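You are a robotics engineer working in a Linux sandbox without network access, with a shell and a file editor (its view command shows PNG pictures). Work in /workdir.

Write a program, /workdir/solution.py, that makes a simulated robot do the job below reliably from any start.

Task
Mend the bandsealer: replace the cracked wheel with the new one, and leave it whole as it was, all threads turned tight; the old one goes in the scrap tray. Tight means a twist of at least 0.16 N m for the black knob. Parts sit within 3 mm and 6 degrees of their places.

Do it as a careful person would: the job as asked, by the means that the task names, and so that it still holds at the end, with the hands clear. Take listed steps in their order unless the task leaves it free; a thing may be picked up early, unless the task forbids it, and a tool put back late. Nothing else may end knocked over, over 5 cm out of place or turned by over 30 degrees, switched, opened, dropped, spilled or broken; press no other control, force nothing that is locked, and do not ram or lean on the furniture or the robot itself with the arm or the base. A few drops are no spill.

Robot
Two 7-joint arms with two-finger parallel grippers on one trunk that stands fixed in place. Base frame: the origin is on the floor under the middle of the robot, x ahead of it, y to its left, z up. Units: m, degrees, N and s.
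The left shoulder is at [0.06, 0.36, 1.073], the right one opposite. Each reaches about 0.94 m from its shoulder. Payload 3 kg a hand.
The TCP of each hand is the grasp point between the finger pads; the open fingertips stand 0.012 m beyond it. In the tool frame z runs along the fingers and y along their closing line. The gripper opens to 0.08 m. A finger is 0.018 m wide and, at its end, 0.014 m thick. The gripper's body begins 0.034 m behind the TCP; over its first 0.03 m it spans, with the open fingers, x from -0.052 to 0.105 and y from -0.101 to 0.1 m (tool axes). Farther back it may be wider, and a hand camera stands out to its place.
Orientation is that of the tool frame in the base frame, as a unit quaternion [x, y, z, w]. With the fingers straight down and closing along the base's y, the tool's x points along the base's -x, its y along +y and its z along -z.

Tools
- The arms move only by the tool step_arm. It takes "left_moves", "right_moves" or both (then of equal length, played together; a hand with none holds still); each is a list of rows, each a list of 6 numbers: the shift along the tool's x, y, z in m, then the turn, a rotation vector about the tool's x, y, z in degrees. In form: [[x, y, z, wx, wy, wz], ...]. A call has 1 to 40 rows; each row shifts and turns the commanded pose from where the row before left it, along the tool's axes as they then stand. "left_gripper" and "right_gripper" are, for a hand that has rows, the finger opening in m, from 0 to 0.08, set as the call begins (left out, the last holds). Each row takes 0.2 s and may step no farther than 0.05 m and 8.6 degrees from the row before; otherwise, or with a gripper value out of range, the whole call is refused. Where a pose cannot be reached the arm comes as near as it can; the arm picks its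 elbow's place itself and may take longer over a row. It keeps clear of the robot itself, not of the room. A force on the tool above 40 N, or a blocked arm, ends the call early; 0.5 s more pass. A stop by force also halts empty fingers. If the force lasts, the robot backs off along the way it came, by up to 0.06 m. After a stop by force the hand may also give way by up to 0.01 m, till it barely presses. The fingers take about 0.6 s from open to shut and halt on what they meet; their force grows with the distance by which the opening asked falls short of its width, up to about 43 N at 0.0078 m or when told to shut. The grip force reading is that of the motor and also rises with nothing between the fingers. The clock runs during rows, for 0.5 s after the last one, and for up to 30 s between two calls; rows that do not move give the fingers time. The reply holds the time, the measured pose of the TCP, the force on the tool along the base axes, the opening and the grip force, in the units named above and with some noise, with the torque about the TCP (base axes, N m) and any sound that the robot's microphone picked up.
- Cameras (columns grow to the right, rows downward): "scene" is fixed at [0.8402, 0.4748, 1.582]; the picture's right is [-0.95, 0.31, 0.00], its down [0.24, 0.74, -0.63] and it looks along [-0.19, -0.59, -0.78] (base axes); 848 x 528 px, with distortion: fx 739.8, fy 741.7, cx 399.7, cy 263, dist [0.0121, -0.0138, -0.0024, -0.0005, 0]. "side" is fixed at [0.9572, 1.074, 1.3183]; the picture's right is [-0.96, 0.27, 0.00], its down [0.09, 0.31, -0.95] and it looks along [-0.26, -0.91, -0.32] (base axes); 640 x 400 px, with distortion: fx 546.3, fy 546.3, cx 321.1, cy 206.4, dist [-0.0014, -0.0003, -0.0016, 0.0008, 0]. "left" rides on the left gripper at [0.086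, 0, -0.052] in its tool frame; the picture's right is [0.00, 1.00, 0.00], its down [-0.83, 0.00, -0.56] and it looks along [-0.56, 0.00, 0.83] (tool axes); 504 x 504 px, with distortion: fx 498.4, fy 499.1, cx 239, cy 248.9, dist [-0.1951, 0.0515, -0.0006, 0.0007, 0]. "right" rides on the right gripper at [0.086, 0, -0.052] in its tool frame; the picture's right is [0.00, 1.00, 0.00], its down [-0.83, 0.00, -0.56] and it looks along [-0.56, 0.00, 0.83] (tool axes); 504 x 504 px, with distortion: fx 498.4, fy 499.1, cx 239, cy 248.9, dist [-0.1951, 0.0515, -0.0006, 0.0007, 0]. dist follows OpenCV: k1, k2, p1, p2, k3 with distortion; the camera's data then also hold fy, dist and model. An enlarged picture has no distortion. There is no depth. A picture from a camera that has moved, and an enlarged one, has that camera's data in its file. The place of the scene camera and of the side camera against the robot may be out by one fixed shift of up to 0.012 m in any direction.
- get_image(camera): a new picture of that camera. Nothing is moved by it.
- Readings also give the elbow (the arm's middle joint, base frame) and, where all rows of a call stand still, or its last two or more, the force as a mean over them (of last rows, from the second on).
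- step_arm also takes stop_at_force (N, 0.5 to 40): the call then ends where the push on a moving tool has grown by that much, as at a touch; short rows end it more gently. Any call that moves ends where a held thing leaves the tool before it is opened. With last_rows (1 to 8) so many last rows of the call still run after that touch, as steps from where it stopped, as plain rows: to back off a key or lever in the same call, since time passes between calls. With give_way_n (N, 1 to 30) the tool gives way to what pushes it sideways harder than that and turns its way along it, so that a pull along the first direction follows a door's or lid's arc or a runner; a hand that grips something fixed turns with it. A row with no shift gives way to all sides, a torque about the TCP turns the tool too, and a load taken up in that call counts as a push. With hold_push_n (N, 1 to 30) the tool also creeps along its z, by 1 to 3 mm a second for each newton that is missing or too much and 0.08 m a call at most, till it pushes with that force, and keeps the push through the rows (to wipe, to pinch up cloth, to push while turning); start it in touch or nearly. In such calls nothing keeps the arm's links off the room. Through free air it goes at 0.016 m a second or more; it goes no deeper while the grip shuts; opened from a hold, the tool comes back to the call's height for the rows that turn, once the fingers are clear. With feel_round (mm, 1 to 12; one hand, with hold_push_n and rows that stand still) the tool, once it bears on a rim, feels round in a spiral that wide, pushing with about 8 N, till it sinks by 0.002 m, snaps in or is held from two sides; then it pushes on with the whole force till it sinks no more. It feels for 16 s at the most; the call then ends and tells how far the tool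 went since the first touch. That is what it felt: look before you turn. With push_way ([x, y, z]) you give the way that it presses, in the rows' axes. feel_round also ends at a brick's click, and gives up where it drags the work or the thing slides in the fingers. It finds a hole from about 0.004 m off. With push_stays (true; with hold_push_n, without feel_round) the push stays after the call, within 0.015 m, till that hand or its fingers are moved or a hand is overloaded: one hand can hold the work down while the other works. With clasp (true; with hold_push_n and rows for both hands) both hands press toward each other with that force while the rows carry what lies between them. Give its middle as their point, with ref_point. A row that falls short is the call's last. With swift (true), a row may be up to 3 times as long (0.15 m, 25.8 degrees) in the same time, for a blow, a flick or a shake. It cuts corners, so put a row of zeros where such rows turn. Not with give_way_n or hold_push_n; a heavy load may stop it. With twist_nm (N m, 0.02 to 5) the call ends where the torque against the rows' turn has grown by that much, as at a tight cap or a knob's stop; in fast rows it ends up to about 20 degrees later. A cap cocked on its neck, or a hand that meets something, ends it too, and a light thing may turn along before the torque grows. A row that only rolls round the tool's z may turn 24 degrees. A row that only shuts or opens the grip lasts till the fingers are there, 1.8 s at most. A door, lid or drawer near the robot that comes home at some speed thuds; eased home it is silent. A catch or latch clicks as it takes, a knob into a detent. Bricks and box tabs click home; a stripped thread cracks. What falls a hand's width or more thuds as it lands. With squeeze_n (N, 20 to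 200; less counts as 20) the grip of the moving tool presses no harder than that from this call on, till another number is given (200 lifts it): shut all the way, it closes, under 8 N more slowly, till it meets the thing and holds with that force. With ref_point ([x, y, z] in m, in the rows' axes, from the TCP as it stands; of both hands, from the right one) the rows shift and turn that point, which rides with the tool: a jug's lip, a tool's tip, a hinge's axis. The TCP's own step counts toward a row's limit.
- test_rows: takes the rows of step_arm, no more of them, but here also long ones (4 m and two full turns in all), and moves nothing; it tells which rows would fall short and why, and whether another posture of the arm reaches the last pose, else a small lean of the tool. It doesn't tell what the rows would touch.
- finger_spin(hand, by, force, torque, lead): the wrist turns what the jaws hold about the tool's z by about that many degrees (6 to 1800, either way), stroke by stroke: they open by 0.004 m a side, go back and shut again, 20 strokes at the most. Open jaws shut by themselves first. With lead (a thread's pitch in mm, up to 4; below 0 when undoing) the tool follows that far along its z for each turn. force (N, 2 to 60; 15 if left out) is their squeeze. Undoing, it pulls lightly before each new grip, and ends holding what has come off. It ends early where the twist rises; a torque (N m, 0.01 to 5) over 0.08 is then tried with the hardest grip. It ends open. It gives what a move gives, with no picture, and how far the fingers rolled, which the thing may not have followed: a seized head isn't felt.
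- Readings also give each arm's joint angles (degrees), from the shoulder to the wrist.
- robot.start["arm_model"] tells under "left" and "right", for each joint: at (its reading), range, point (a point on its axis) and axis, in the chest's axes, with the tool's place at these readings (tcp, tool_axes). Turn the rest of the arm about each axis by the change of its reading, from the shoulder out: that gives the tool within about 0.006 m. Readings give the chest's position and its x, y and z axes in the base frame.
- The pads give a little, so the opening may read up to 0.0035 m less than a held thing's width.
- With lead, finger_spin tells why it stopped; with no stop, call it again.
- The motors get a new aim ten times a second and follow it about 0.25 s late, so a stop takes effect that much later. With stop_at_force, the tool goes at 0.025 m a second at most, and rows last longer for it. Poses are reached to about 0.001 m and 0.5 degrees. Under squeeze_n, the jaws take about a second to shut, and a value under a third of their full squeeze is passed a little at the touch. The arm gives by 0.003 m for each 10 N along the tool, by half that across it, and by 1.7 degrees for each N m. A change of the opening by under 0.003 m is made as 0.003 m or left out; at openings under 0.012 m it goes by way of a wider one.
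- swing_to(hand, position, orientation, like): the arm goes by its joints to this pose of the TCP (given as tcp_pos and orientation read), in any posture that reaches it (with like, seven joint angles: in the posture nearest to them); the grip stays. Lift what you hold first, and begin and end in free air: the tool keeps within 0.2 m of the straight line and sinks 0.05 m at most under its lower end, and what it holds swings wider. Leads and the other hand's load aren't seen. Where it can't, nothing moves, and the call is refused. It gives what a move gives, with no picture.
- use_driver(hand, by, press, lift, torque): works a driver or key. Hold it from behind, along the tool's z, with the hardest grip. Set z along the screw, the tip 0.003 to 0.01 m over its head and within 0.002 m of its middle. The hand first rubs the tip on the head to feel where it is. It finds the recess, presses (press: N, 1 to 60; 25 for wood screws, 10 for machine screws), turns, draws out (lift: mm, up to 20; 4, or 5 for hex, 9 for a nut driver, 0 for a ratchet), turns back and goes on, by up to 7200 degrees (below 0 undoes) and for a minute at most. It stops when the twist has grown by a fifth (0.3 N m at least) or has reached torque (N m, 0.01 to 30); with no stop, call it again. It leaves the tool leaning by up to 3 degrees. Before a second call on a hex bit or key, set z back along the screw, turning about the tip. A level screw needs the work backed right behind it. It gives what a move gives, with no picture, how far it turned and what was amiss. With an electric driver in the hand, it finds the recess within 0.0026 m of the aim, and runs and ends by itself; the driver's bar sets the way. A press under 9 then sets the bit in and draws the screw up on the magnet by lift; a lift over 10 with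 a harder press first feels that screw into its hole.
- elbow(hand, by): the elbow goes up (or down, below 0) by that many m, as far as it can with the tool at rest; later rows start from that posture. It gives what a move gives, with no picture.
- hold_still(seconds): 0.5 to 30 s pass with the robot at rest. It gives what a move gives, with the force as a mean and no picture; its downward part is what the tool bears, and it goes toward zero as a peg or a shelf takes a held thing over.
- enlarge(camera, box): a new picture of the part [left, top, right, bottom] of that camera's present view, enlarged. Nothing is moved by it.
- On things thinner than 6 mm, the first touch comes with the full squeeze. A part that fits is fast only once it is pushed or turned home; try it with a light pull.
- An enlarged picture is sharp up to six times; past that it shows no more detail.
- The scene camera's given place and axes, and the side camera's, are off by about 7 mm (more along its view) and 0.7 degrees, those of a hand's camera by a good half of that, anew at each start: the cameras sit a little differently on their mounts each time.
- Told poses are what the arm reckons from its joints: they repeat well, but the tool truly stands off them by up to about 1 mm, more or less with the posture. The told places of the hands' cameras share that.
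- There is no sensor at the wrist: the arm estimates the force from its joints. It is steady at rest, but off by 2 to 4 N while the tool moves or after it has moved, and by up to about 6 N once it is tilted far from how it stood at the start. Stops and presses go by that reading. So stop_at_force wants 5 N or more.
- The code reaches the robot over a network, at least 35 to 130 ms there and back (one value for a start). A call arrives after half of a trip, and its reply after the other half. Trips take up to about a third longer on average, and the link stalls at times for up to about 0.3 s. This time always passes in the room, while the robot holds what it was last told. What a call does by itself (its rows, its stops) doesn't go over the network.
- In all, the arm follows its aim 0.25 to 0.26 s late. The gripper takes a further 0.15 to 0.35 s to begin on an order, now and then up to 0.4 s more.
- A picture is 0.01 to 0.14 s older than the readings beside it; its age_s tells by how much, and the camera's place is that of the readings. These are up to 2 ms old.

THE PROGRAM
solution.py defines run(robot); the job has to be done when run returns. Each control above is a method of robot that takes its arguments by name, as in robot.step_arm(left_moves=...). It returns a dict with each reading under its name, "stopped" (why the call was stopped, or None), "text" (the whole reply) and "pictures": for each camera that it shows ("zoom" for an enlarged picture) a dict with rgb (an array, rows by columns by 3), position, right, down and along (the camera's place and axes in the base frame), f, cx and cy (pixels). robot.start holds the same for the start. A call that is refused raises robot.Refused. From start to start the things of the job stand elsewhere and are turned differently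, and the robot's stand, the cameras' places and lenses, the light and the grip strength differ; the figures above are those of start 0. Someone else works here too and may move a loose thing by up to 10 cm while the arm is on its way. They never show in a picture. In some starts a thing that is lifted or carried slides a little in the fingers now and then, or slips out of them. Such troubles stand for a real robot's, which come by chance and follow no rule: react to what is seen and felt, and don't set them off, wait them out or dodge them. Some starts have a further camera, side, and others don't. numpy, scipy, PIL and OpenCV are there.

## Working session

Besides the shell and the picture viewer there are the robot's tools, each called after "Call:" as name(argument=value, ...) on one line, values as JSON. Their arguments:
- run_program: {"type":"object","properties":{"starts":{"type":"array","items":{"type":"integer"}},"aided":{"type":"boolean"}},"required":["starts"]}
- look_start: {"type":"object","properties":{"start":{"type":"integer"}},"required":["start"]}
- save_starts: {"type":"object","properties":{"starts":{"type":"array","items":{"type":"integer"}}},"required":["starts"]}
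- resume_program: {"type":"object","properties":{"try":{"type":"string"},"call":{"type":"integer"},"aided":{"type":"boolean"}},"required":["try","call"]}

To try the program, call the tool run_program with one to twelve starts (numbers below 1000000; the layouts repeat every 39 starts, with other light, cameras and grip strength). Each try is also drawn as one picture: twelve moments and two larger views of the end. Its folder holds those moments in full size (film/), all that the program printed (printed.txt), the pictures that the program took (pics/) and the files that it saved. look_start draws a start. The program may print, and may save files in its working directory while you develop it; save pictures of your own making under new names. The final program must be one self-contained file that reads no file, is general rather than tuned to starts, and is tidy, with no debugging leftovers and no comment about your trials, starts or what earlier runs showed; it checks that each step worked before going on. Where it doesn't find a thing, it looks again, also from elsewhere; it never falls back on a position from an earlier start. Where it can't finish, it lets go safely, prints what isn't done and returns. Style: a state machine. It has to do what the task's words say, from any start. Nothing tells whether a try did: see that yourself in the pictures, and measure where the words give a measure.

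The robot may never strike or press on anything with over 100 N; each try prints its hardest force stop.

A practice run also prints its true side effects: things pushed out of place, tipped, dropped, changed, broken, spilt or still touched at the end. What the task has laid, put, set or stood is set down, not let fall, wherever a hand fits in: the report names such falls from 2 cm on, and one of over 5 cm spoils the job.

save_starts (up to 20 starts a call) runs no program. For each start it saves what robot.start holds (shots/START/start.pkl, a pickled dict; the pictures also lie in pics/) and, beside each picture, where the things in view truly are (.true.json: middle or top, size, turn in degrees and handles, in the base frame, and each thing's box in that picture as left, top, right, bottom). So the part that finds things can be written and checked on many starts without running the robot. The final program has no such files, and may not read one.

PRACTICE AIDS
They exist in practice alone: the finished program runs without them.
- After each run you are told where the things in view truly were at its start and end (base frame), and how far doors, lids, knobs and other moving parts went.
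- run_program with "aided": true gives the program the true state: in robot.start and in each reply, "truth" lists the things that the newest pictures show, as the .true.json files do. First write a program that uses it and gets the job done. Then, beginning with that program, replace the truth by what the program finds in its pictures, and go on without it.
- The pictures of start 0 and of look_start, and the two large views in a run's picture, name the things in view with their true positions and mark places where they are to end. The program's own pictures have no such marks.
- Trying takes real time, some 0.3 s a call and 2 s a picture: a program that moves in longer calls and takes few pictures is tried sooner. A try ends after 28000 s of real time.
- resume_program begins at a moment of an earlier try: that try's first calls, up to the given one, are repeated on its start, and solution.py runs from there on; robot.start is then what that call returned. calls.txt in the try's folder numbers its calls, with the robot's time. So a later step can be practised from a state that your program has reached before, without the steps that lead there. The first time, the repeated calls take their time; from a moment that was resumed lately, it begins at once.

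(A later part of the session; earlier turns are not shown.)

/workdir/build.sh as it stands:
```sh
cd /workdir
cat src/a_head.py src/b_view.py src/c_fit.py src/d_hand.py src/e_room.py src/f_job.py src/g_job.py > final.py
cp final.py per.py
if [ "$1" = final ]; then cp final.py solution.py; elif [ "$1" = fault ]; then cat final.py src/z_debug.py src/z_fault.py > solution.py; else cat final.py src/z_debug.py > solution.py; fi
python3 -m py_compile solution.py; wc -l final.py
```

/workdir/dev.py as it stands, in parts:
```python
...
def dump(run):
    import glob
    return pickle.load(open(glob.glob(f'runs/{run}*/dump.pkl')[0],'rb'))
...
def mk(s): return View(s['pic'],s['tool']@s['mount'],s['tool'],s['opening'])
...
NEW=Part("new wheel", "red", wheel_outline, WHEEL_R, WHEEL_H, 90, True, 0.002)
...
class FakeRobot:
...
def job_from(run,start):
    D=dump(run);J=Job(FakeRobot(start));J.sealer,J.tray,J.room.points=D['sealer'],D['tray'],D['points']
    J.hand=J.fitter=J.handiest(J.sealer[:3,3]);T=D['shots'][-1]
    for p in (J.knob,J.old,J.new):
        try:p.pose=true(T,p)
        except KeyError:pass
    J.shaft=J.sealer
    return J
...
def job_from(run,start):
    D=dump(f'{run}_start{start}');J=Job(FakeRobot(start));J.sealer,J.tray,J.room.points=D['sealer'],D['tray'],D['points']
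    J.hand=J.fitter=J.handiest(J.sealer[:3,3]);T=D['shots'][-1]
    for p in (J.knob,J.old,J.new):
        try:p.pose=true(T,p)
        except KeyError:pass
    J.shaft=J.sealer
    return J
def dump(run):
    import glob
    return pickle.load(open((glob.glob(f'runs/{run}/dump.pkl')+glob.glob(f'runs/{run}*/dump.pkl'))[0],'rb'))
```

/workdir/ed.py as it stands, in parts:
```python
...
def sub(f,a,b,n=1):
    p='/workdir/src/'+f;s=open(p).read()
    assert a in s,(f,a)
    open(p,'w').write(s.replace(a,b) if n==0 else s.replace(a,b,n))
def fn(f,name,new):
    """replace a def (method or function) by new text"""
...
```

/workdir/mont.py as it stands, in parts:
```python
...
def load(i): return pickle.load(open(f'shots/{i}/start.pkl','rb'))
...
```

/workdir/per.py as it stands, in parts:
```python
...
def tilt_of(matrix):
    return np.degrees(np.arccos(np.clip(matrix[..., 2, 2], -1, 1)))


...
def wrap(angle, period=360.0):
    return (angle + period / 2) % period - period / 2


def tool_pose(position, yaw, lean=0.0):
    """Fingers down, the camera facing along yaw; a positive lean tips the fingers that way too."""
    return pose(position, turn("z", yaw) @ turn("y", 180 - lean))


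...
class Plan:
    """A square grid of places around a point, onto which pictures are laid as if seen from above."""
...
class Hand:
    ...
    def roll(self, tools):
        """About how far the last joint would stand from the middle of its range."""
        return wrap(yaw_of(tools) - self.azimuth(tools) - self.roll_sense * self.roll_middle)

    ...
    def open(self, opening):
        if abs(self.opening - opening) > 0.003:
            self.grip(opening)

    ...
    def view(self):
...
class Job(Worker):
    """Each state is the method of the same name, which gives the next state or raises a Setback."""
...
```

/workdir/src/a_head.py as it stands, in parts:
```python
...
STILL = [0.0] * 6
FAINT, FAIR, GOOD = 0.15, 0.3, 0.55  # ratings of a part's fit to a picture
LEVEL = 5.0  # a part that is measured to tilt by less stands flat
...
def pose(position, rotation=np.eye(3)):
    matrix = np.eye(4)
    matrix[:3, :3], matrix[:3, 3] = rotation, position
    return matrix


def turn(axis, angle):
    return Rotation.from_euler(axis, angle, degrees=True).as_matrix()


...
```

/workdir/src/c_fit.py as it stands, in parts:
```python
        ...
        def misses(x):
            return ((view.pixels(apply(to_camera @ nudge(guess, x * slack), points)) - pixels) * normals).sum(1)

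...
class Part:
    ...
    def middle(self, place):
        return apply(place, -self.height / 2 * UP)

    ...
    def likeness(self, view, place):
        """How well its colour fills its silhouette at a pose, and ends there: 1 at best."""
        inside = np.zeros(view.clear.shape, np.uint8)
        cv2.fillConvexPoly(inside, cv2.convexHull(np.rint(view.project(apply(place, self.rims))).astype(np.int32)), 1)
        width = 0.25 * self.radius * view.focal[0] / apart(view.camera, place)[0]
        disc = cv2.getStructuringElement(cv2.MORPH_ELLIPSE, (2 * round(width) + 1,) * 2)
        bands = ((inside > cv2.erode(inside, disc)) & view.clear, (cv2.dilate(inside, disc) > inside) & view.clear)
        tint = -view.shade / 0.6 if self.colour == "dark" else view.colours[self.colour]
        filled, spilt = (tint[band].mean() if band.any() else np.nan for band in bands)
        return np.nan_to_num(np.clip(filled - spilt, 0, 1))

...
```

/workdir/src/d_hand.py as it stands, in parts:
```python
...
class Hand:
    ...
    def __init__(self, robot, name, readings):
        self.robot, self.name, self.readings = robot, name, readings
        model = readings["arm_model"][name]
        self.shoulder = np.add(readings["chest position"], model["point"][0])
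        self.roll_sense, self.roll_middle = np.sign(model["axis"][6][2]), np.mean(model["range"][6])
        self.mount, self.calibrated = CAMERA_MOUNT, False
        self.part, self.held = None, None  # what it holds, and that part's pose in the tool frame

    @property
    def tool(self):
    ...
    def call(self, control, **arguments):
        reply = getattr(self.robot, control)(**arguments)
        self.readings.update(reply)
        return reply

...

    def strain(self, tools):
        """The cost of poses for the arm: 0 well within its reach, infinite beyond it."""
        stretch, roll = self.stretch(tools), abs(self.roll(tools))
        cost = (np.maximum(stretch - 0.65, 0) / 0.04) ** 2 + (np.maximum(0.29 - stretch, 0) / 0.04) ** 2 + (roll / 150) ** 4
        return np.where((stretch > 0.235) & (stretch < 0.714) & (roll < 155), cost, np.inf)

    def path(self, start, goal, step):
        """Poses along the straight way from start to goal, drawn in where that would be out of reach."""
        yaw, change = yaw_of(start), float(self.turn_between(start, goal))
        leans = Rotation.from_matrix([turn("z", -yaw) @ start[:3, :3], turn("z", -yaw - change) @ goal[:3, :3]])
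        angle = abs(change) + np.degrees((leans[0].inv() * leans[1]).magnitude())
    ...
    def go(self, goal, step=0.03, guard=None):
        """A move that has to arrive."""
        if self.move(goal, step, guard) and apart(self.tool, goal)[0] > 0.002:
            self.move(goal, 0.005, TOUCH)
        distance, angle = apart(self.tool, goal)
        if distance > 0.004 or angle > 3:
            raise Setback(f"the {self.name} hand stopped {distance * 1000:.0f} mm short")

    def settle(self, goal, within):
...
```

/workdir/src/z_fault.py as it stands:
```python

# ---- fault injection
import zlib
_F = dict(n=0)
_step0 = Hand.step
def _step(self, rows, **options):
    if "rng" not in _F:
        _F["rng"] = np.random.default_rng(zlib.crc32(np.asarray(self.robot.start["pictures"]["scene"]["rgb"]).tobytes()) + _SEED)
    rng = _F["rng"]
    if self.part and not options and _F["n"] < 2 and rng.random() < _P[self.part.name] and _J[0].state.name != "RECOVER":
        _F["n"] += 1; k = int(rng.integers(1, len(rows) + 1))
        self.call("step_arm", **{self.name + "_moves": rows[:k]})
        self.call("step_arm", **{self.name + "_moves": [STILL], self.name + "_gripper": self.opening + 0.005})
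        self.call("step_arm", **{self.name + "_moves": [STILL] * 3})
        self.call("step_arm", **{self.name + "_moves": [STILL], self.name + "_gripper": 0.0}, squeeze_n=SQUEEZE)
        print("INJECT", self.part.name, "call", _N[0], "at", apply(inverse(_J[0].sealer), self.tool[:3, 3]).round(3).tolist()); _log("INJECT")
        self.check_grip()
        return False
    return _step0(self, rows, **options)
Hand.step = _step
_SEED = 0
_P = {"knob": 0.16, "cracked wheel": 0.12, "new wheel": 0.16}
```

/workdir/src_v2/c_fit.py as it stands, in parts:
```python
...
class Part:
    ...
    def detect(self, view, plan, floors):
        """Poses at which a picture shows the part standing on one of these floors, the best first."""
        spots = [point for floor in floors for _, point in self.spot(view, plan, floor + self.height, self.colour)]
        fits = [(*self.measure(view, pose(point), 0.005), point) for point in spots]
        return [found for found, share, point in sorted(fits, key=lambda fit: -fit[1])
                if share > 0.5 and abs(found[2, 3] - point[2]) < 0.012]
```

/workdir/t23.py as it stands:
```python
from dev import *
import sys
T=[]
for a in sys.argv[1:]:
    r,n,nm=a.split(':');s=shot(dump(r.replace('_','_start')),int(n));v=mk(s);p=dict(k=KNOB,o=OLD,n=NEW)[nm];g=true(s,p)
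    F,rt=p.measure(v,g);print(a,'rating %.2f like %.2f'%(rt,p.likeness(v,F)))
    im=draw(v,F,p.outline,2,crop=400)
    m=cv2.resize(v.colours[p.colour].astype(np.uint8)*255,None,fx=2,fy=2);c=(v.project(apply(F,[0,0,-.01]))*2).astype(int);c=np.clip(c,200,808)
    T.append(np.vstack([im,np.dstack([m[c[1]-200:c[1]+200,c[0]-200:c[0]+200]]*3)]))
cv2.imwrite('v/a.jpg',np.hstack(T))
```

View /workdir/v/a.jpg

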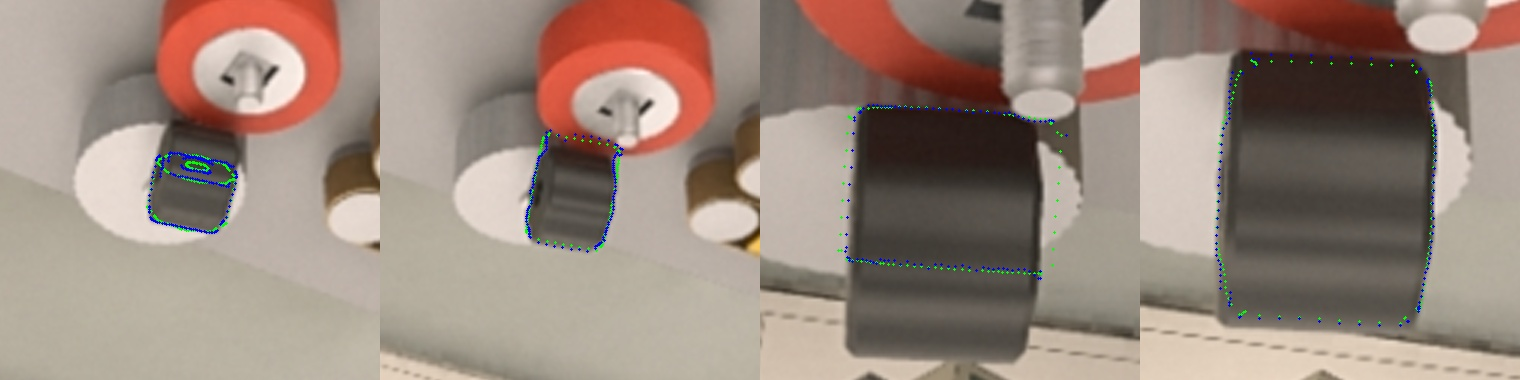

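```bash
cd /workdir && for r in 017_start5 018_start12 017_start31 018_start9; do sed -n '1,/== unscrew/p' runs/$r/log.txt | awk '/get_image/{n=$1} /measure new/{if($5>0.2)printf "%s:%s(d%s) ", n,$5,$7}'; echo; done; OMP_NUM_THREADS=1 python3 t23.py 017_5:17:n 017_5:23:n 018_12:17:n 018_9:23:n
```

```text
17:0.21(d0.48) 17:0.22(d0.48) 23:0.33(d0.26) 23:0.34(d0.26) 
17:0.29(d0.52) 17:0.29(d0.52) 17:0.28(d0.52) 23:0.72(d0.24) 
21:0.35(d0.45) 21:0.35(d0.45) 27:0.85(d0.27) 
17:0.84(d0.54) 17:0.50(d0.49) 23:0.49(d0.31) 23:0.49(d0.31) 
017_5:17:n rating 0.22 like 0.42
017_5:23:n rating 0.33 like 0.55
018_12:17:n rating 0.29 like 0.48
018_9:23:n rating 0.49 like 0.55
```

View /workdir/v/a.jpg

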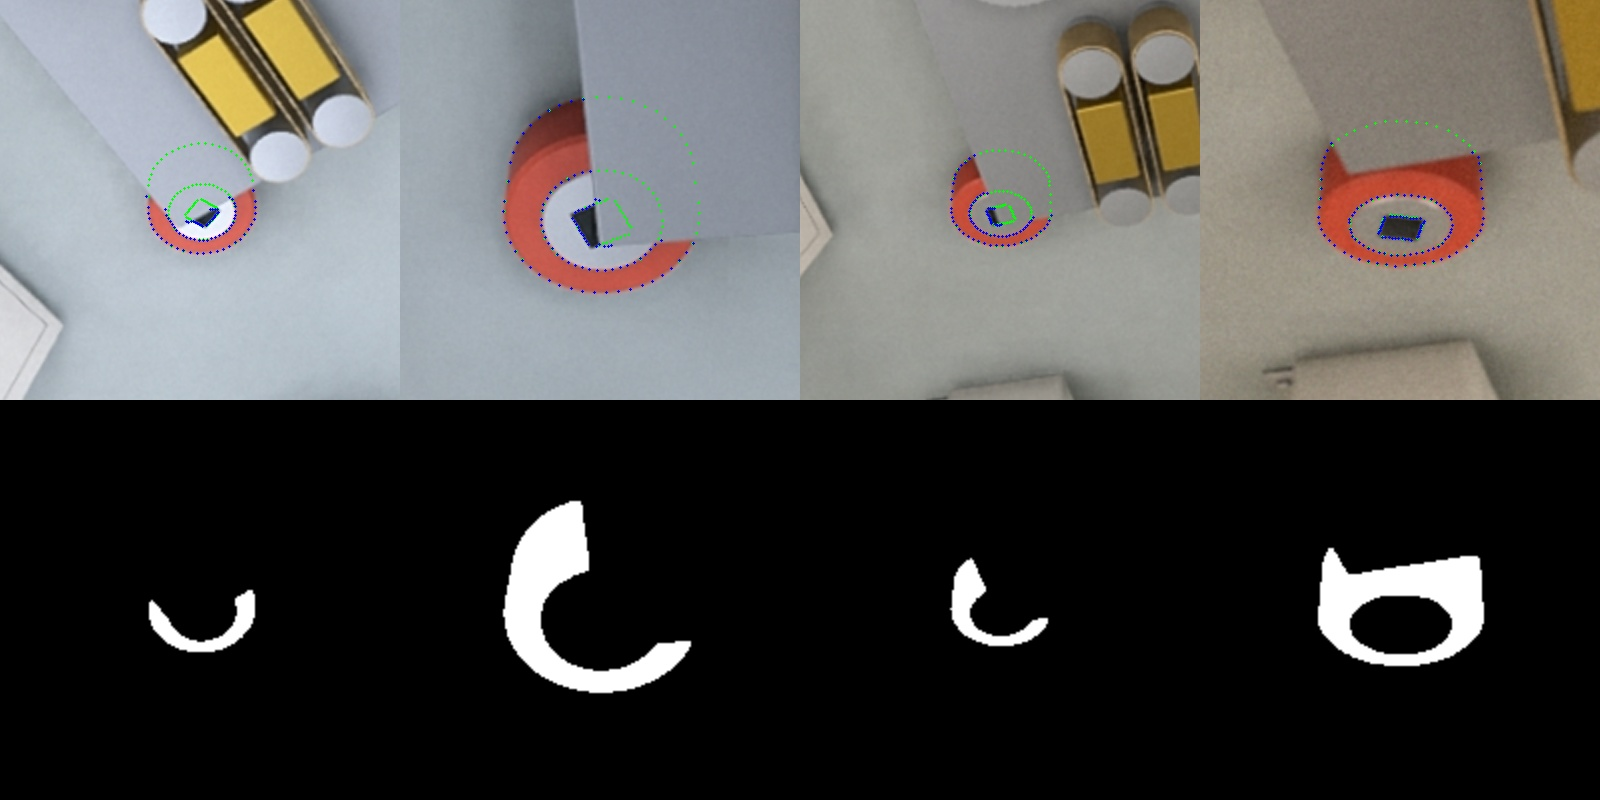

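```bash
cd /workdir && cat > e5.py <<'E'
from ed import *
sub('c_fit.py','-view.shade / 0.6 if','-view.shade if')
sub('c_fit.py','np.clip(filled - spilt, 0, 1)','np.clip((filled - spilt) / 0.7, 0, 1)')
E
python3 e5.py; sh build.sh fault; cat > t20.py <<'E'
from dev import *
import sys,glob,time
for f in sorted(glob.glob('runs/01[78]_start*/dump.pkl'))[int(sys.argv[1])::2]:
    D=pickle.load(open(f,'rb'));last=-9;J=job_from(f[5:8],int(f[14:-9]));o=''
    for s in D['shots']:
        if s['held'] is not None or s['n']<last+5 or s['tool'][2,3]<.9 or s['n']>34 or s['n']<8: continue
        last=s['n'];v=mk(s);c=v.camera;aim=c[:3,3]+c[:3,2]*(c[2,3]-.76)/-c[2,2];p=NEW
        t=s['truth'].get(p.name)
        if not t: continue
        F=[(r,1000*np.linalg.norm(p.middle(x)-t['centre']),tilt_of(x)) for x,r in J.detect(p,v,Plan(aim,.3))]
        g=[q for q in F if q[1]<15];b=[q for q in F if q[1]>=15]
        o+=' | %d '%s['n']+('%.2f'%g[0][0] if g else '-')+(' F%.2f e%.0f'%b[0][:2] if b and b[0][0]>.15 else '')
    print(f[5:8],f[14:-9],o,flush=True)
E
export OMP_NUM_THREADS=1; python3 t20.py 0 > o0 & python3 t20.py 1 > o1; wait; cat o0 o1
```

```text
1459 final.py
017 0  | 9 0.99 | 17 1.00 | 23 1.00 | 31 1.00
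017 14  | 9 0.89 | 17 1.00 | 23 1.00 | 31 -
017 26  | 9 1.00 F1.00 e16 | 17 1.00 | 23 1.00 | 31 -
017 31  | 9 0.86 F0.17 e332 | 17 - | 23 0.55 | 29 1.00
017 38  | 9 1.00 | 17 1.00 | 23 1.00 | 31 -
017 5  | 9 - | 17 0.32 | 23 0.47 | 32 -
018 1  | 9 - F0.18 e322 | 18 1.00 | 24 1.00 | 32 -
018 12  | 9 - | 17 0.42 | 23 0.93 | 31 -
018 2  | 9 1.00 | 17 1.00 | 23 1.00 | 31 1.00
018 3  | 8 0.42 | 14 1.00 | 20 0.96 | 26 1.00 | 32 1.00
018 6  | 9 1.00 | 17 - | 23 1.00 | 29 1.00
018 8  | 9 1.00 | 17 1.00 | 23 1.00 | 31 -
017 10  | 9 - F0.65 e24 | 17 1.00 | 23 1.00 | 31 -
017 20  | 9 - F0.16 e325 | 17 1.00 | 23 1.00 | 31 -
017 27  | 9 - F0.15 e275 | 17 0.75 | 24 1.00 | 32 -
017 34  | 9 - | 17 1.00 | 23 1.00 | 31 -
017 42  | 9 0.99 | 17 - F0.53 e763 | 23 0.99 | 29 0.95
017 7  | 9 - F1.00 e17 | 17 - F0.77 e577 | 23 1.00 | 29 1.00 F0.39 e304
018 11  | 9 0.89 | 17 1.00 | 23 1.00 | 31 1.00
018 13  | 9 - | 17 - F0.54 e466 | 22 - F0.64 e473 | 28 0.94 | 34 0.78
018 26  | 9 0.99 F0.99 e16 | 17 1.00 | 23 1.00 | 31 -
018 4  | 9 1.00 | 17 1.00 | 23 1.00 | 31 -
018 7  | 9 1.00 F1.00 e16 | 17 - F0.87 e617 | 23 1.00 | 29 1.00 F0.36 e304
018 9  | 9 - F0.74 e22 | 17 1.00 | 23 0.71 | 31 -
```

```bash
cd /workdir && cat > t27.py <<'E'
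from dev import *
import glob,re
J=Job(FakeRobot(0));R=[]
for f in glob.glob('runs/01[678]_*/log.txt'):
    for l in open(f):
        m=re.match(r'\d+ step (\w) .* t [\d.]+ (\[.*?\]) yaw (\S+) lean (\S+) .* q7 (\S+)',l)
        if m:
            h=J.hands[m[1]=='r'];T=tool_pose(eval(m[2]),float(m[3]),0)
            R.append((m[1]=='r',h.roll(T),h.roll_sense*(float(m[5])-h.roll_middle),float(m[4]),np.linalg.norm(T[:2,3]-h.shoulder[:2]),T[2,3]))
R=np.array(R,float);e=wrap(R[:,2]-R[:,1])
for r in (0,1):
  for lo,hi in ((0,.35),(.35,.45),(.45,.6),(.6,1)):
    for a,b in ((-180,-100),(-100,100),(100,180)):
        k=(R[:,0]==r)&(R[:,4]>lo)&(R[:,4]<=hi)&(R[:,1]>a)&(R[:,1]<=b)
        if k.sum(): print(r,lo,hi,a,k.sum(),np.percentile(e[k],[0,5,50,95,100]).round())
E
python3 t27.py; grep -h "out of reach" runs/01[678]_*/log.txt | sed 's/.*(row [0-9]*: //' | cut -c1-60 | sort | uniq -c
```

```text
0 0 0.35 -100 90 [-17.  -7.   7.  21.  30.]
0 0.35 0.45 -100 8 [-10.  -9.   1.  20.  23.]
0 0.35 0.45 100 12 [-22. -21. -11.  -2.   2.]
0 0.45 0.6 -180 61 [-24. -20.  14.  23.  25.]
0 0.45 0.6 -100 769 [-20. -12.  -1.  30.  64.]
0 0.45 0.6 100 137 [-25. -18.  -5.  45.  51.]
0 0.6 1 -180 97 [ 3.  5. 16. 34. 45.]
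0 0.6 1 -100 1178 [-19. -10.   5.  34.  59.]
0 0.6 1 100 147 [-16. -15.  -8.  19.  25.]
1 0 0.35 -180 26 [ 8. 10. 26. 40. 44.]
1 0 0.35 -100 103 [-45. -27.  -5.  28.  33.]
1 0.35 0.45 -180 110 [-30. -23.  13.  36.  46.]
1 0.35 0.45 -100 91 [-34. -12.   1.  40.  46.]
1 0.35 0.45 100 25 [-42. -42. -10.  23.  24.]
1 0.45 0.6 -180 203 [-18.  -8.  40.  47.  51.]
1 0.45 0.6 -100 130 [-45. -24.  -5.  34.  43.]
1 0.45 0.6 100 21 [-44. -43. -14.  15.  15.]
1 0.6 1 -180 166 [-21. -16.   3.  10.  28.]
1 0.6 1 -100 344 [-36. -21.  -6.  24.  29.]
1 0.6 1 100 19 [-25. -24. -21. -16. -16.]
      4 joint 3, 7 at its end (1 is at the shoulder); short by 0.005
      2 joint 3, 7 at its end (1 is at the shoulder); short by 0.026
      1 joint 3, 7 at its end (1 is at the shoulder); short by 0.028
      1 joint 3, 7 at its end (1 is at the shoulder); short by 0.029
      1 the arm is stretched; short by 0.002 m and 3.0 degrees)']
      1 the arm is stretched; short by 0.002 m and 5.0 degrees)']
      1 the arm is stretched; short by 0.003 m and 2.0 degrees)']
      1 the arm is stretched; short by 0.004 m and 2.0 degrees)']
      1 the arm is stretched; short by 0.004 m and 3.0 degrees)']
      2 the arm is stretched; short by 0.004 m and 5.0 degrees)']
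      1 the arm is stretched; short by 0.007 m and 6.0 degrees)']
```

```bash
cd /workdir && grep -l leant runs/01[78]*/log.txt; cat > e6.py <<'E'
from ed import *
sub('a_head.py','FAINT, FAIR, GOOD = 0.15, 0.3, 0.55','FAINT, FAIR, GOOD = 0.2, 0.4, 0.65')
sub('d_hand.py','''        self.part, self.held = None, None  # what it holds, and that part's pose in the tool frame
''','''        self.part, self.held = None, None  # what it holds, and that part's pose in the tool frame
        self.misses = []  # poses that it failed to reach
''')
fn('d_hand.py','strain','''
    def strain(self, tools):
        """The cost of poses for the arm: 0 well within its reach, infinite beyond it."""
        stretch, roll = self.stretch(tools), abs(self.roll(tools))
        cost = (np.maximum(abs(stretch - 0.47) - 0.18, 0) / 0.04) ** 2 + (roll / 125) ** 6
        for miss in self.misses:
            near = np.linalg.norm(tools[..., :3, 3] - miss[:3, 3], axis=-1) < 0.1
            cost += 10 * (near & (np.linalg.norm(tools[..., :3, :3] - miss[:3, :3], axis=(-2, -1)) < 0.5))
        return np.where((stretch > 0.235) & (stretch < 0.714) & (roll < 155), cost, np.inf)
''')
sub('d_hand.py','''        if distance > 0.004 or angle > 3:
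''','''        if distance > 0.004 or angle > 3:
            self.misses.append(goal)
''')
sub('z_fault.py','''        self.call("step_arm", **{self.name + "_moves": [STILL], self.name + "_gripper": self.opening + 0.005})''','''        if _TOPPLE:
            self.call("step_arm", **{self.name + "_moves": [[0, 0, -0.015, 0, 0, 0]] * 2})
            sgn = 1 if self.stretch(self.tool @ pose([0, 0, 0], turn("y", 50))) < self.stretch(self.tool @ pose([0, 0, 0], turn("y", -50))) else -1
            T0 = self.tool
            self.call("step_arm", **{self.name + "_moves": [[0, 0, 0, 0, 8 * sgn, 0]] * 7})
        self.call("step_arm", **{self.name + "_moves": [STILL], self.name + "_gripper": self.opening + 0.005})''')
sub('z_fault.py','''        print("INJECT"''','''        if _TOPPLE: self.call("step_arm", **{self.name + "_moves": [[0, 0, 0, 0, -8 * sgn, 0]] * 7})
        print("INJECT"''')
sub('z_fault.py','''_SEED = 0
_P = {"knob": 0.16, "cracked wheel": 0.12, "new wheel": 0.16}''','''_SEED, _TOPPLE = 0, True
_P = {"knob": 0.3, "cracked wheel": 0.1, "new wheel": 0.2}''')
sub('z_fault.py','_F["n"] < 2','_F["n"] < 1')
E
python3 e6.py; sh build.sh fault
```

```text
1464 final.py
```

Call:
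run_program(starts=[26,15,16,17,18,19,21,22,23,24,25,28], aided=true)

```text
start 26: the program ran to its end; ended at 1477 s after 403 calls; force stops 0; side effects: none; picture: runs/019_start26/film.png
truly, at the start (base frame, m): new wheel middle [0.923, 0.259, 0.752], turned -105.0 degrees; black knob middle [0.588, 0.134, 0.846], turned -135.0 degrees; cracked wheel middle [0.588, 0.134, 0.824], turned -135.0 degrees; band scrap top [0.548, -0.071, 0.744], turned -155.0 degrees; band sealer leaflet middle [0.804, -0.118, 0.873], turned -141.0 degrees; scrap tray middle [0.548, -0.071, 0.755], turned -155.0 degrees
truly, at the end (base frame, m): new wheel middle [0.923, 0.259, 0.752], turned -105.0 degrees; black knob middle [0.547, 0.084, 0.82], turned 74.0 degrees; cracked wheel middle [0.588, 0.134, 0.824], turned -135.0 degrees; band scrap top [0.548, -0.071, 0.744], turned -155.0 degrees
INJECT knob call 66 at [0.012, 0.013, 0.074]
Could not put the knob aside: the knob slipped out of the fingers.
Could not put the knob aside: the knob is not to be seen.
Could not put the knob aside: the knob is not to be seen.
Could not put the knob aside: the knob is not to be seen.
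Could not put the knob aside: the knob is not to be seen.
Not done: put the knob aside; pull the cracked wheel off; put the cracked wheel in the scrap tray; put the new wheel on the shaft; start the knob on its thread; turn the knob tight; check the work.
{'PARK_KNOB': 6} END

start 15: the program ran to its end; ended at 859 s after 261 calls; force stops 0; side effects: none; picture: runs/019_start15/film.png
truly, at the start (base frame, m): new wheel middle [0.792, 0.251, 0.752], turned -76.0 degrees; black knob middle [0.552, 0.24, 0.846], turned -135.0 degrees; cracked wheel middle [0.552, 0.24, 0.824], turned -135.0 degrees; band scrap top [0.554, 0.016, 0.744], turned -99.0 degrees; band sealer leaflet middle [0.774, -0.075, 0.873], turned -136.0 degrees; scrap tray middle [0.554, 0.016, 0.755], turned -99.0 degrees
truly, at the end (base frame, m): new wheel middle [0.552, 0.24, 0.824], turned -135.0 degrees; black knob middle [0.552, 0.24, 0.846], turned -28.0 degrees; cracked wheel middle [0.557, 0.018, 0.756], turned 101.0 degrees; band scrap top [0.554, 0.016, 0.744], turned -99.0 degrees
Could not pull the cracked wheel off: the cracked wheel slipped out of the fingers.
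Could not put the cracked wheel in the scrap tray: the cracked wheel slipped out of the fingers.
INJECT cracked wheel call 148 at [0.056, -0.004, 0.054]
Could not put the cracked wheel in the scrap tray: the cracked wheel slipped out of the fingers.
The new wheel is on, the knob is tight, and the cracked wheel lies in the scrap tray.
{'PULL_OLD': 2, 'SCRAP_OLD': 3} END

start 16: the program ran to its end; ended at 673 s after 173 calls; force stops 0; side effects: none; picture: runs/019_start16/film.png
truly, at the start (base frame, m): new wheel middle [0.791, 0.314, 0.752], turned 71.0 degrees; black knob middle [0.588, 0.204, 0.846], turned -135.0 degrees; cracked wheel middle [0.588, 0.204, 0.824], turned -135.0 degrees; band scrap top [0.52, 0.014, 0.744], turned -119.0 degrees; scrap tray middle [0.52, 0.014, 0.755], turned -119.0 degrees
truly, at the end (base frame, m): new wheel middle [0.587, 0.204, 0.824], turned 135.0 degrees; black knob middle [0.588, 0.204, 0.846], turned 31.0 degrees; cracked wheel middle [0.52, 0.011, 0.756], turned 150.0 degrees; band scrap top [0.519, 0.014, 0.744], turned -119.0 degrees
Could not pull the cracked wheel off: the cracked wheel slipped out of the fingers.
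The new wheel is on, the knob is tight, and the cracked wheel lies in the scrap tray.
{'PULL_OLD': 2} END

start 17: the program ran to its end; ended at 2432 s after 352 calls; force stops 0; side effects: none; picture: runs/019_start17/film.png
truly, at the start (base frame, m): new wheel middle [0.806, 0.232, 0.752], turned 142.0 degrees; black knob middle [0.588, 0.205, 0.846], turned -135.0 degrees; cracked wheel middle [0.588, 0.205, 0.824], turned -135.0 degrees; band scrap top [0.495, 0.02, 0.744], turned -109.0 degrees; scrap tray middle [0.495, 0.02, 0.755], turned -109.0 degrees; band sealer leaflet middle [0.875, 0.05, 0.873], turned -134.0 degrees
truly, at the end (base frame, m): new wheel middle [0.588, 0.205, 0.824], turned 131.0 degrees; black knob middle [0.587, 0.204, 0.846], turned 112.0 degrees; cracked wheel middle [0.498, 0.02, 0.756], turned 162.0 degrees; band scrap top [0.495, 0.02, 0.744], turned -109.0 degrees
INJECT knob call 69 at [0.065, 0.079, 0.057]
Could not put the knob aside: the knob slipped out of the fingers.
Could not turn the knob tight: it does not come tight.
Could not turn the knob tight: it does not come tight.
Could not turn the knob tight: it does not come tight.
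Could not turn the knob tight: it does not come tight.
Could not turn the knob tight: it does not come tight.
Not done: turn the knob tight; check the work.
{'PARK_KNOB': 2, 'TIGHTEN': 6} END

start 18: the program ran to its end; ended at 745 s after 206 calls; force stops 0; side effects: none; picture: runs/019_start18/film.png
truly, at the start (base frame, m): new wheel middle [0.782, 0.296, 0.752], turned -126.0 degrees; black knob middle [0.552, 0.24, 0.846], turned -135.0 degrees; cracked wheel middle [0.552, 0.24, 0.824], turned -135.0 degrees; band scrap top [0.478, 0.077, 0.744], turned -129.0 degrees; scrap tray middle [0.478, 0.077, 0.755], turned -129.0 degrees
truly, at the end (base frame, m): new wheel middle [0.552, 0.24, 0.824], turned 48.0 degrees; black knob middle [0.552, 0.24, 0.846], turned -63.0 degrees; cracked wheel middle [0.479, 0.078, 0.756], turned -99.0 degrees; band scrap top [0.478, 0.077, 0.744], turned -129.0 degrees
INJECT new wheel call 104 at [-0.213, 0.136, 0.001]
Could not put the new wheel on the shaft: the new wheel slipped out of the fingers.
Could not start the knob on its thread: the knob slipped out of the fingers.
The new wheel is on, the knob is tight, and the cracked wheel lies in the scrap tray.
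{'FIT_NEW': 2, 'START_KNOB': 2} END

start 19: the program ran to its end; ended at 671 s after 162 calls; force stops 0; side effects: band worn was dropped, not set down; picture: runs/019_start19/film.png
truly, at the start (base frame, m): new wheel middle [0.663, -0.505, 0.752], turned -82.0 degrees; black knob middle [0.61, -0.321, 0.846], turned 180.0 degrees; cracked wheel middle [0.61, -0.321, 0.824], turned -180.0 degrees; band scrap top [0.398, -0.447, 0.744], turned -172.0 degrees; scrap tray middle [0.398, -0.447, 0.755], turned -172.0 degrees; band sealer leaflet middle [0.6, -0.715, 0.873], turned 178.0 degrees
truly, at the end (base frame, m): new wheel middle [0.61, -0.321, 0.824], turned 90.0 degrees; black knob middle [0.61, -0.321, 0.846], turned 48.0 degrees; cracked wheel middle [0.439, -0.469, 0.769], turned -141.0 degrees; band scrap top [0.402, -0.448, 0.744], turned -171.0 degrees; scrap tray middle [0.402, -0.448, 0.755], turned -171.0 degrees
INJECT cracked wheel call 85 at [0.209, 0.131, 0.059]
Could not put the cracked wheel in the scrap tray: the cracked wheel slipped out of the fingers.
The new wheel is on, the knob is tight, and the cracked wheel lies in the scrap tray.
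{'SCRAP_OLD': 2} END

start 21: the program ran to its end; ended at 423 s after 93 calls; force stops 0; side effects: none; picture: runs/019_start21/film.png
truly, at the start (base frame, m): new wheel middle [0.834, -0.367, 0.752], turned -75.0 degrees; black knob middle [0.56, -0.171, 0.846], turned 180.0 degrees; cracked wheel middle [0.56, -0.171, 0.824], turned -180.0 degrees; band scrap top [0.368, -0.24, 0.744], turned 160.0 degrees; band sealer leaflet middle [0.517, -0.536, 0.873], turned -173.0 degrees; scrap tray middle [0.368, -0.24, 0.755], turned 160.0 degrees
truly, at the end (base frame, m): new wheel middle [0.834, -0.367, 0.752], turned -75.0 degrees; black knob middle [0.492, -0.178, 0.82], turned 155.0 degrees; cracked wheel middle [0.56, -0.171, 0.824], turned 180.0 degrees; band scrap top [0.368, -0.24, 0.744], turned 160.0 degrees; band sealer leaflet middle [0.517, -0.536, 0.873], turned -173.0 degrees
INJECT knob call 67 at [0.065, 0.078, 0.067]
Could not put the knob aside: the knob slipped out of the fingers.
Could not put the knob aside: the knob cannot be reached.
Could not put the knob aside: the knob cannot be reached.
Could not put the knob aside: the knob cannot be reached.
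Could not put the knob aside: the knob cannot be reached.
Not done: put the knob aside; pull the cracked wheel off; put the cracked wheel in the scrap tray; put the new wheel on the shaft; start the knob on its thread; turn the knob tight; check the work.
{'PARK_KNOB': 6} END

start 22: the program ran to its end; ended at 1211 s after 335 calls; force stops 0; side effects: none; picture: runs/019_start22/film.png
truly, at the start (base frame, m): new wheel middle [0.832, 0.284, 0.752], turned 43.0 degrees; black knob middle [0.588, 0.134, 0.846], turned -135.0 degrees; cracked wheel middle [0.588, 0.134, 0.824], turned -135.0 degrees; band scrap top [0.489, -0.002, 0.744], turned -126.0 degrees; scrap tray middle [0.489, -0.002, 0.755], turned -126.0 degrees; band sealer leaflet middle [0.863, -0.04, 0.873], turned -138.0 degrees
truly, at the end (base frame, m): new wheel middle [0.832, 0.284, 0.752], turned 43.0 degrees; black knob middle [0.589, 0.076, 0.82], turned -41.0 degrees; cracked wheel middle [0.588, 0.134, 0.824], turned -135.0 degrees; band scrap top [0.489, -0.002, 0.744], turned -126.0 degrees
INJECT knob call 66 at [0.031, 0.037, 0.07]
Could not put the knob aside: the knob slipped out of the fingers.
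Could not put the knob aside: the knob is not to be seen.
Could not put the knob aside: the knob cannot be reached.
Could not put the knob aside: the knob cannot be reached.
Could not put the knob aside: the knob cannot be reached.
Not done: put the knob aside; pull the cracked wheel off; put the cracked wheel in the scrap tray; put the new wheel on the shaft; start the knob on its thread; turn the knob tight; check the work.
{'PARK_KNOB': 6} END

start 23: the program ran to its end; ended at 759 s after 198 calls; force stops 0; side effects: none; picture: runs/019_start23/film.png
truly, at the start (base frame, m): new wheel middle [0.897, 0.281, 0.752], turned 176.0 degrees; black knob middle [0.623, 0.099, 0.846], turned -135.0 degrees; cracked wheel middle [0.623, 0.099, 0.824], turned -135.0 degrees; band scrap top [0.508, -0.043, 0.744], turned -108.0 degrees; scrap tray middle [0.508, -0.043, 0.755], turned -108.0 degrees; band sealer leaflet middle [0.89, -0.02, 0.873], turned -146.0 degrees
truly, at the end (base frame, m): new wheel middle [0.623, 0.099, 0.824], turned 135.0 degrees; black knob middle [0.623, 0.099, 0.846], turned -93.0 degrees; cracked wheel middle [0.513, -0.043, 0.756], turned 102.0 degrees; band scrap top [0.508, -0.044, 0.744], turned -108.0 degrees
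INJECT knob call 66 at [0.052, 0.064, 0.068]
Could not put the knob aside: the knob slipped out of the fingers.
The new wheel is on, the knob is tight, and the cracked wheel lies in the scrap tray.
{'PARK_KNOB': 2} END

start 24: the program ran to its end; ended at 1236 s after 356 calls; force stops 0; side effects: none; picture: runs/019_start24/film.png
truly, at the start (base frame, m): new wheel middle [0.784, 0.092, 0.752], turned -139.0 degrees; black knob middle [0.623, 0.169, 0.846], turned -135.0 degrees; cracked wheel middle [0.623, 0.169, 0.824], turned -135.0 degrees; band scrap top [0.577, -0.058, 0.744], turned -118.0 degrees; scrap tray middle [0.577, -0.058, 0.755], turned -118.0 degrees; band sealer leaflet middle [0.864, -0.102, 0.873], turned -143.0 degrees
truly, at the end (base frame, m): new wheel middle [0.623, 0.169, 0.824], turned -134.0 degrees; black knob middle [0.623, 0.169, 0.846], turned 140.0 degrees; cracked wheel middle [0.57, -0.054, 0.756], turned -97.0 degrees; band scrap top [0.577, -0.058, 0.744], turned -118.0 degrees
INJECT knob call 67 at [0.024, 0.027, 0.078]
Could not put the knob aside: the knob slipped out of the fingers.
Could not put the knob aside: the knob is not to be seen.
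Could not put the knob aside: the knob is not to be seen.
The new wheel is on, the knob is tight, and the cracked wheel lies in the scrap tray.
{'PARK_KNOB': 4} END

start 25: the program ran to its end; ended at 628 s after 159 calls; force stops 0; side effects: band worn was dropped, not set down; picture: runs/019_start25/film.png
truly, at the start (base frame, m): new wheel middle [0.784, 0.084, 0.752], turned -2.0 degrees; black knob middle [0.588, 0.134, 0.846], turned -135.0 degrees; cracked wheel middle [0.588, 0.134, 0.824], turned -135.0 degrees; band scrap top [0.494, -0.064, 0.744], turned -123.0 degrees; band sealer leaflet middle [0.871, -0.09, 0.873], turned -134.0 degrees; scrap tray middle [0.494, -0.064, 0.755], turned -123.0 degrees
truly, at the end (base frame, m): new wheel middle [0.588, 0.134, 0.824], turned 45.0 degrees; black knob middle [0.588, 0.134, 0.846], turned -37.0 degrees; cracked wheel middle [0.497, -0.103, 0.756], turned 144.0 degrees; band scrap top [0.493, -0.069, 0.744], turned -124.0 degrees
INJECT cracked wheel call 87 at [0.203, 0.073, 0.036]
Could not put the cracked wheel in the scrap tray: the cracked wheel slipped out of the fingers.
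The new wheel is on, the knob is tight, and the cracked wheel lies in the scrap tray.
{'SCRAP_OLD': 2} END

start 28: the program ran to its end; ended at 596 s after 180 calls; force stops 0; side effects: none; picture: runs/019_start28/film.png
truly, at the start (base frame, m): new wheel middle [0.807, 0.175, 0.752], turned 18.0 degrees; black knob middle [0.552, 0.169, 0.846], turned -135.0 degrees; cracked wheel middle [0.552, 0.169, 0.824], turned -135.0 degrees; band scrap top [0.5, -0.029, 0.744], turned -146.0 degrees; band sealer leaflet middle [0.753, -0.118, 0.873], turned -134.0 degrees; scrap tray middle [0.5, -0.029, 0.755], turned -146.0 degrees
truly, at the end (base frame, m): new wheel middle [0.552, 0.17, 0.824], turned 44.0 degrees; black knob middle [0.562, 0.098, 0.816], turned -68.0 degrees; cracked wheel middle [0.509, -0.027, 0.756], turned -107.0 degrees; band scrap top [0.5, -0.03, 0.744], turned -146.0 degrees
INJECT knob call 69 at [0.065, 0.079, 0.057]
Could not put the knob aside: the knob slipped out of the fingers.
Could not start the knob on its thread: the knob cannot be reached.
Could not start the knob on its thread: the knob cannot be reached.
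Could not start the knob on its thread: the knob cannot be reached.
Could not start the knob on its thread: the knob cannot be reached.
Could not start the knob on its thread: the knob cannot be reached.
Not done: start the knob on its thread; turn the knob tight; check the work.
{'PARK_KNOB': 2, 'START_KNOB': 6} END
```

```bash
cd /workdir && cat > lq.sh <<'E'
# lq.sh run from [n]: compact log: only best measures, plans, setbacks
sed -n "/$2/,\$p" runs/$1/log.txt | awk '/get_image/{if(b!="")print n, b; b="";m=-1;n=$1;next} /measure/{s=($3=="share")?$4:$5; if(s>m){m=s;b=$0};next} {if(b!="")print n,b; b=""; m=-1} /plan|==|!!|fing|stopped|reach|leant|gripper=0.0 |INJ/{print}' | head -${3:-60} | sed 's/t_force=8.0/g8/; s/ueeze_n=40.0//; s/truetilt/tt/; s/, / /g; s/ Mz [-0-9.]*//; s/ q7 [-0-9.]*//; s/stopped in row/STOP/; s/the commanded pose.*measured one//; s/the force on the tool changed by as much.*/touch/; s/   measure//; s/ moved \[[^]]*\]//; s/ F \[[^]]*\]//' | cut -c1-${4:-220}
E
sh lq.sh 019_start17 INJECT 62; echo; sh lq.sh 019_start28 INJECT 24
```

```text
INJECT
!! setback the knob slipped out of the fingers
== recover cpu 63
== park_knob cpu 63
74  knob share 0.56 d 0.43 tilt 2.8 err [-0.7 -1.3 -3.6] yaw -0.2 tt 180
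80  knob share 0.61 d 0.24 tilt 0.5 err [-1.5 -1.0 0.3] yaw -0.5 tt 180
   plan knob left yaw(sealer) 129 lean 10 off [-1.0 -0.0 -3.0] gap 9 strain 0.1 None
87  knob share 0.81 d 0.13 tilt 0.2 err [-1.8 -1.2 -0.2] yaw -0.5 tt 180
91  knob share 0.79 d 0.09 tilt 0.4 err [-1.9 -0.8 -0.2] yaw -0.2 tt 180
92 step l 1 gripper=0.0  t 391.4 [0.6245 -0.0681 0.7567] yaw -6.2 lean 9.9 w 0.0283  
96  knob share 0.63 d 0.09 tilt 14.5 err [-1.1 -1.1 0.1] yaw 0.4 tt 165
99 step l 12 g8 t 405.7 [0.5964 0.1032 0.8264] yaw -85.8 lean 5.3 w 0.0283 STOP 5 (left hand): touch
102  knob share 0.81 d 0.13 tilt 0.2 err [-0.4 -2.0 0.2] yaw -0.1 tt 180
== pull_old cpu 99
   plan cracked wheel left yaw(sealer) 120 lean 0 off [0.0 -0.0 -2.0] gap 11 strain 0.0 None
105  cracked wheel share 0.92 d 0.13 tilt 0.3 err [-0.6 -1.8 -0.8] yaw -0.2 tt 0
108  cracked wheel share 0.87 d 0.09 tilt 0.8 err [-0.6 -1.9 -0.5] yaw -0.4 tt 0
109 step l 1 gripper=0.0  t 423.9 [0.5876 0.2028 0.8331] yaw -15.7 lean 0.1 w 0.0514  
== scrap_old cpu 106
113  cracked wheel share 0.76 d 0.09 tilt 1.3 err [-0.5 -1.6 -0.5] yaw -0.8 tt 0
117 step l 12 g8 t 437.4 [0.4969 0.0186 0.7652] yaw -74.3 lean 0.3 w 0.0511 STOP 4 (left hand): touch
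120  cracked wheel share 0.72 d 0.13 tilt 0.5 err [-1.5 -0.9 -0.5] yaw 0.1 tt 0
== fit_new cpu 108
   plan new wheel left yaw(sealer) 87 lean -5 off [0.0 -0.0 -2.0] gap 10 strain 1.1 None
125  new wheel share 0.98 d 0.13 tilt 0.4 err [-0.3 -2.1 -1.1] yaw 0.1 tt 0
128  new wheel share 1.00 d 0.09 tilt 1.1 err [-0.6 -2.5 -1.2] yaw -0.2 tt 0
129 step l 1 gripper=0.0  t 456.8 [0.8063 0.2292 0.7611] yaw -48.5 lean 5.0 w 0.0511  
133  new wheel share 0.96 d 0.09 tilt 1.4 err [-0.5 -2.0 -0.3] yaw -0.3 tt 0
139  new wheel share 0.92 d 0.13 tilt 0.3 err [-0.8 -2.0 -0.5] yaw -0.1 tt 0
== start_knob cpu 114
   plan knob left yaw(sealer) 50 lean 0 off [0.0 0.0 -3.0] gap 18 strain 0.0 None
142  knob share 0.86 d 0.13 tilt 0.2 err [-0.4 -1.6 0.4] yaw -0.1 tt 180
145  knob share 0.90 d 0.09 tilt 0.5 err [-0.4 -1.5 0.4] yaw -0.3 tt 180
146 step l 1 gripper=0.0  t 485.8 [0.5957 0.1035 0.8232] yaw -85.5 lean 0.4 w 0.0287  
150  knob share 0.70 d 0.09 tilt 0.9 err [-0.4 -1.1 0.7] yaw -1.0 tt 180
153 step l 7 g8 t 496.4 [0.5876 0.2029 0.8654] yaw -45.0 lean 0.4 w 0.0287 STOP 5 (left hand): touch
150 154 step l 2 _push_n=12 l_round=3 ush_way=[-0.004144031584997126 -0.004775731527524426 0.9999800094954897] t 499.0 [0.5872 0.2032 0.8532] yaw -44.9 lean 0.4 w 0.0287 STOP 2 (left hand): it sank and bears again or is 
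155 fing l 0 by=360 force=25 lead=1.25 torque=0.35 t 518.7 [0.5864 0.2028 0.8542] yaw 135.0 lean 0.3 w 0.0448  ['fingers rolled: 360.0' 'strokes: 3']
== tighten cpu 120
158  knob share 0.66 d 0.11 tilt 0.1 err [-0.8 -1.0 0.6] yaw 0.2 tt 180
160 fing l 0 by=720 force=25 lead=1.25 torque=0.35 t 572.9 [0.5865 0.2029 0.856] yaw 134.2 lean 0.5 w 0.0444  ['fingers rolled: 720.0' 'strokes: 5']
163  knob share 0.63 d 0.12 tilt 0.3 err [-0.7 -1.9 0.6] yaw -0.5 tt 180
165 fing l 0 by=720 force=25 lead=1.25 torque=0.35 t 627.1 [0.5869 0.2023 0.8547] yaw 133.7 lean 0.7 w 0.0434  ['fingers rolled: 720.0' 'strokes: 5']
168  knob share 0.66 d 0.12 tilt 0.1 err [-0.2 -1.4 0.5] yaw -0.4 tt 180
170 fing l 0 by=720 force=25 lead=1.25 torque=0.35 t 680.8 [0.5869 0.2025 0.8539] yaw 134.2 lean 0.5 w 0.0423  ['fingers rolled: 720.0' 'strokes: 5']
173  knob share 0.66 d 0.11 tilt 0.3 err [-0.1 -1.5 0.1] yaw -0.6 tt 180
175 fing l 0 by=720 force=25 lead=1.25 torque=0.35 t 734.8 [0.5864 0.2032 0.8553] yaw 133.8 lean 0.4 w 0.0423  ['fingers rolled: 720.0' 'strokes: 5']
178  knob share 0.62 d 0.12 tilt 0.1 err [-0.7 -1.7 0.4] yaw -0.1 tt 180
180 fing l 0 by=720 force=25 lead=1.25 torque=0.35 t 788.1 [0.5866 0.2029 0.8561] yaw 133.9 lean 0.1 w 0.0423  ['fingers rolled: 720.0' 'strokes: 5']
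183  knob share 0.61 d 0.11 tilt 0.1 err [-1.0 -1.1 0.4] yaw 0.1 tt 180
185 fing l 0 by=720 force=25 lead=1.25 torque=0.35 t 841.3 [0.5864 0.2027 0.8552] yaw 134.8 lean 0.5 w 0.0423  ['fingers rolled: 720.0' 'strokes: 5']
188  knob share 0.64 d 0.11 tilt 0.1 err [-1.1 -1.0 0.5] yaw -0.4 tt 180
190 fing l 0 by=720 force=25 lead=1.25 torque=0.35 t 894.4 [0.5861 0.2029 0.8554] yaw 134.4 lean 0.2 w 0.0423  ['fingers rolled: 720.0' 'strokes: 5']
193  knob share 0.63 d 0.12 tilt 0.2 err [-0.7 -1.0 0.7] yaw 0.2 tt 180
!! setback it does not come tight
== recover cpu 132
== tighten cpu 132
197  knob share 0.67 d 0.11 tilt 0.1 err [-0.7 -0.9 0.1] yaw 0.2 tt 180
199 fing l 0 by=720 force=25 lead=1.25 torque=0.35 t 953.6 [0.5869 0.2023 0.8553] yaw 134.5 lean 0.8 w 0.0423  ['fingers rolled: 720.0' 'strokes: 5']
202  knob share 0.65 d 0.12 tilt 0.2 err [-0.5 -1.1 0.3] yaw -0.1 tt 180
204 fing l 0 by=720 force=25 lead=1.25 torque=0.35 t 1006.7 [0.5868 0.2027 0.856] yaw 134.2 lean 0.2 w 0.0423  ['fingers rolled: 720.0' 'strokes: 5']
207  knob share 0.64 d 0.12 tilt 0.1 err [-0.7 -1.9 0.5] yaw -0.1 tt 180

INJECT
!! setback the knob slipped out of the fingers
== recover cpu 51
== park_knob cpu 51
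74  knob share 0.60 d 0.38 tilt 76.2 err [0.6 0.5 -0.8] yaw -20.3 tt 90
80  knob share 0.75 d 0.23 tilt 89.8 err [-0.4 -1.8 0.8] yaw -6.9 tt 90
   plan knob right yaw(sealer) -105 lean 60 off [-0.0 8.0 0.0] gap 2 strain 0.0 [0.064 0.078 -0.01]
   fit finger_outline share 0.93 at [313.6 -77.5 1134.7 74.5 129.3 52.6]
91 step r 3 t 394.7 [0.6028 0.0289 0.8588] yaw 120.3 lean 60.2 w 0.045  ['the right wrist leant on something up to 6 N']
92  knob share 0.51 d 0.15 tilt 88.0 err [-0.3 -0.3 0.7] yaw 21.9 tt 90
95 step r 1 gripper=0.0  t 400.5 [0.5764 0.076 0.8297] yaw 120.5 lean 60.0 w 0.027  
100  knob share 0.70 d 0.10 tilt 14.8 err [0.2 0.6 0.4] yaw -0.8 tt 17
103 step r 12 g8 t 415.8 [0.5691 0.0728 0.8323] yaw 44.9 lean 13.0 w 0.027 STOP 5 (right hand): touch
106  knob share 0.59 d 0.15 tilt 0.1 err [0.8 0.3 0.6] yaw -0.1 tt 0
   plan knob right yaw(sealer) -141 lean 0 off [0.0 0.0 -3.0] gap 18 strain 0.0 None
109  knob share 0.64 d 0.14 tilt 0.4 err [0.7 0.3 0.7] yaw 0.0 tt 0
112  knob share 0.70 d 0.10 tilt 0.9 err [0.0 -0.4 1.2] yaw 0.1 tt 0
113 step r 1 gripper=0.0  t 431.7 [0.5649 0.0697 0.8237] yaw 84.5 lean 0.1 w 0.0273  
116  knob share 0.91 d 0.10 tilt 1.1 err [-0.1 -0.6 1.6] yaw 0.4 tt 0
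119 step r 12 g8 t 440.7 [0.5623 0.0686 0.8234] yaw 89.4 lean 0.2 w 0.0273 STOP 5 (right hand): touch
122  knob share 0.67 d 0.14 tilt 0.4 err [0.6 0.2 0.8] yaw 0.2 tt 0
== pull_old cpu 96
   plan cracked wheel left yaw(sealer) 120 lean 0 off [-0.0 0.0 -2.0] gap 11 strain 0.0 None
126  cracked wheel share 0.92 d 0.14 tilt 0.4 err [1.1 -1.1 0.9] yaw -0.1 tt 0
```

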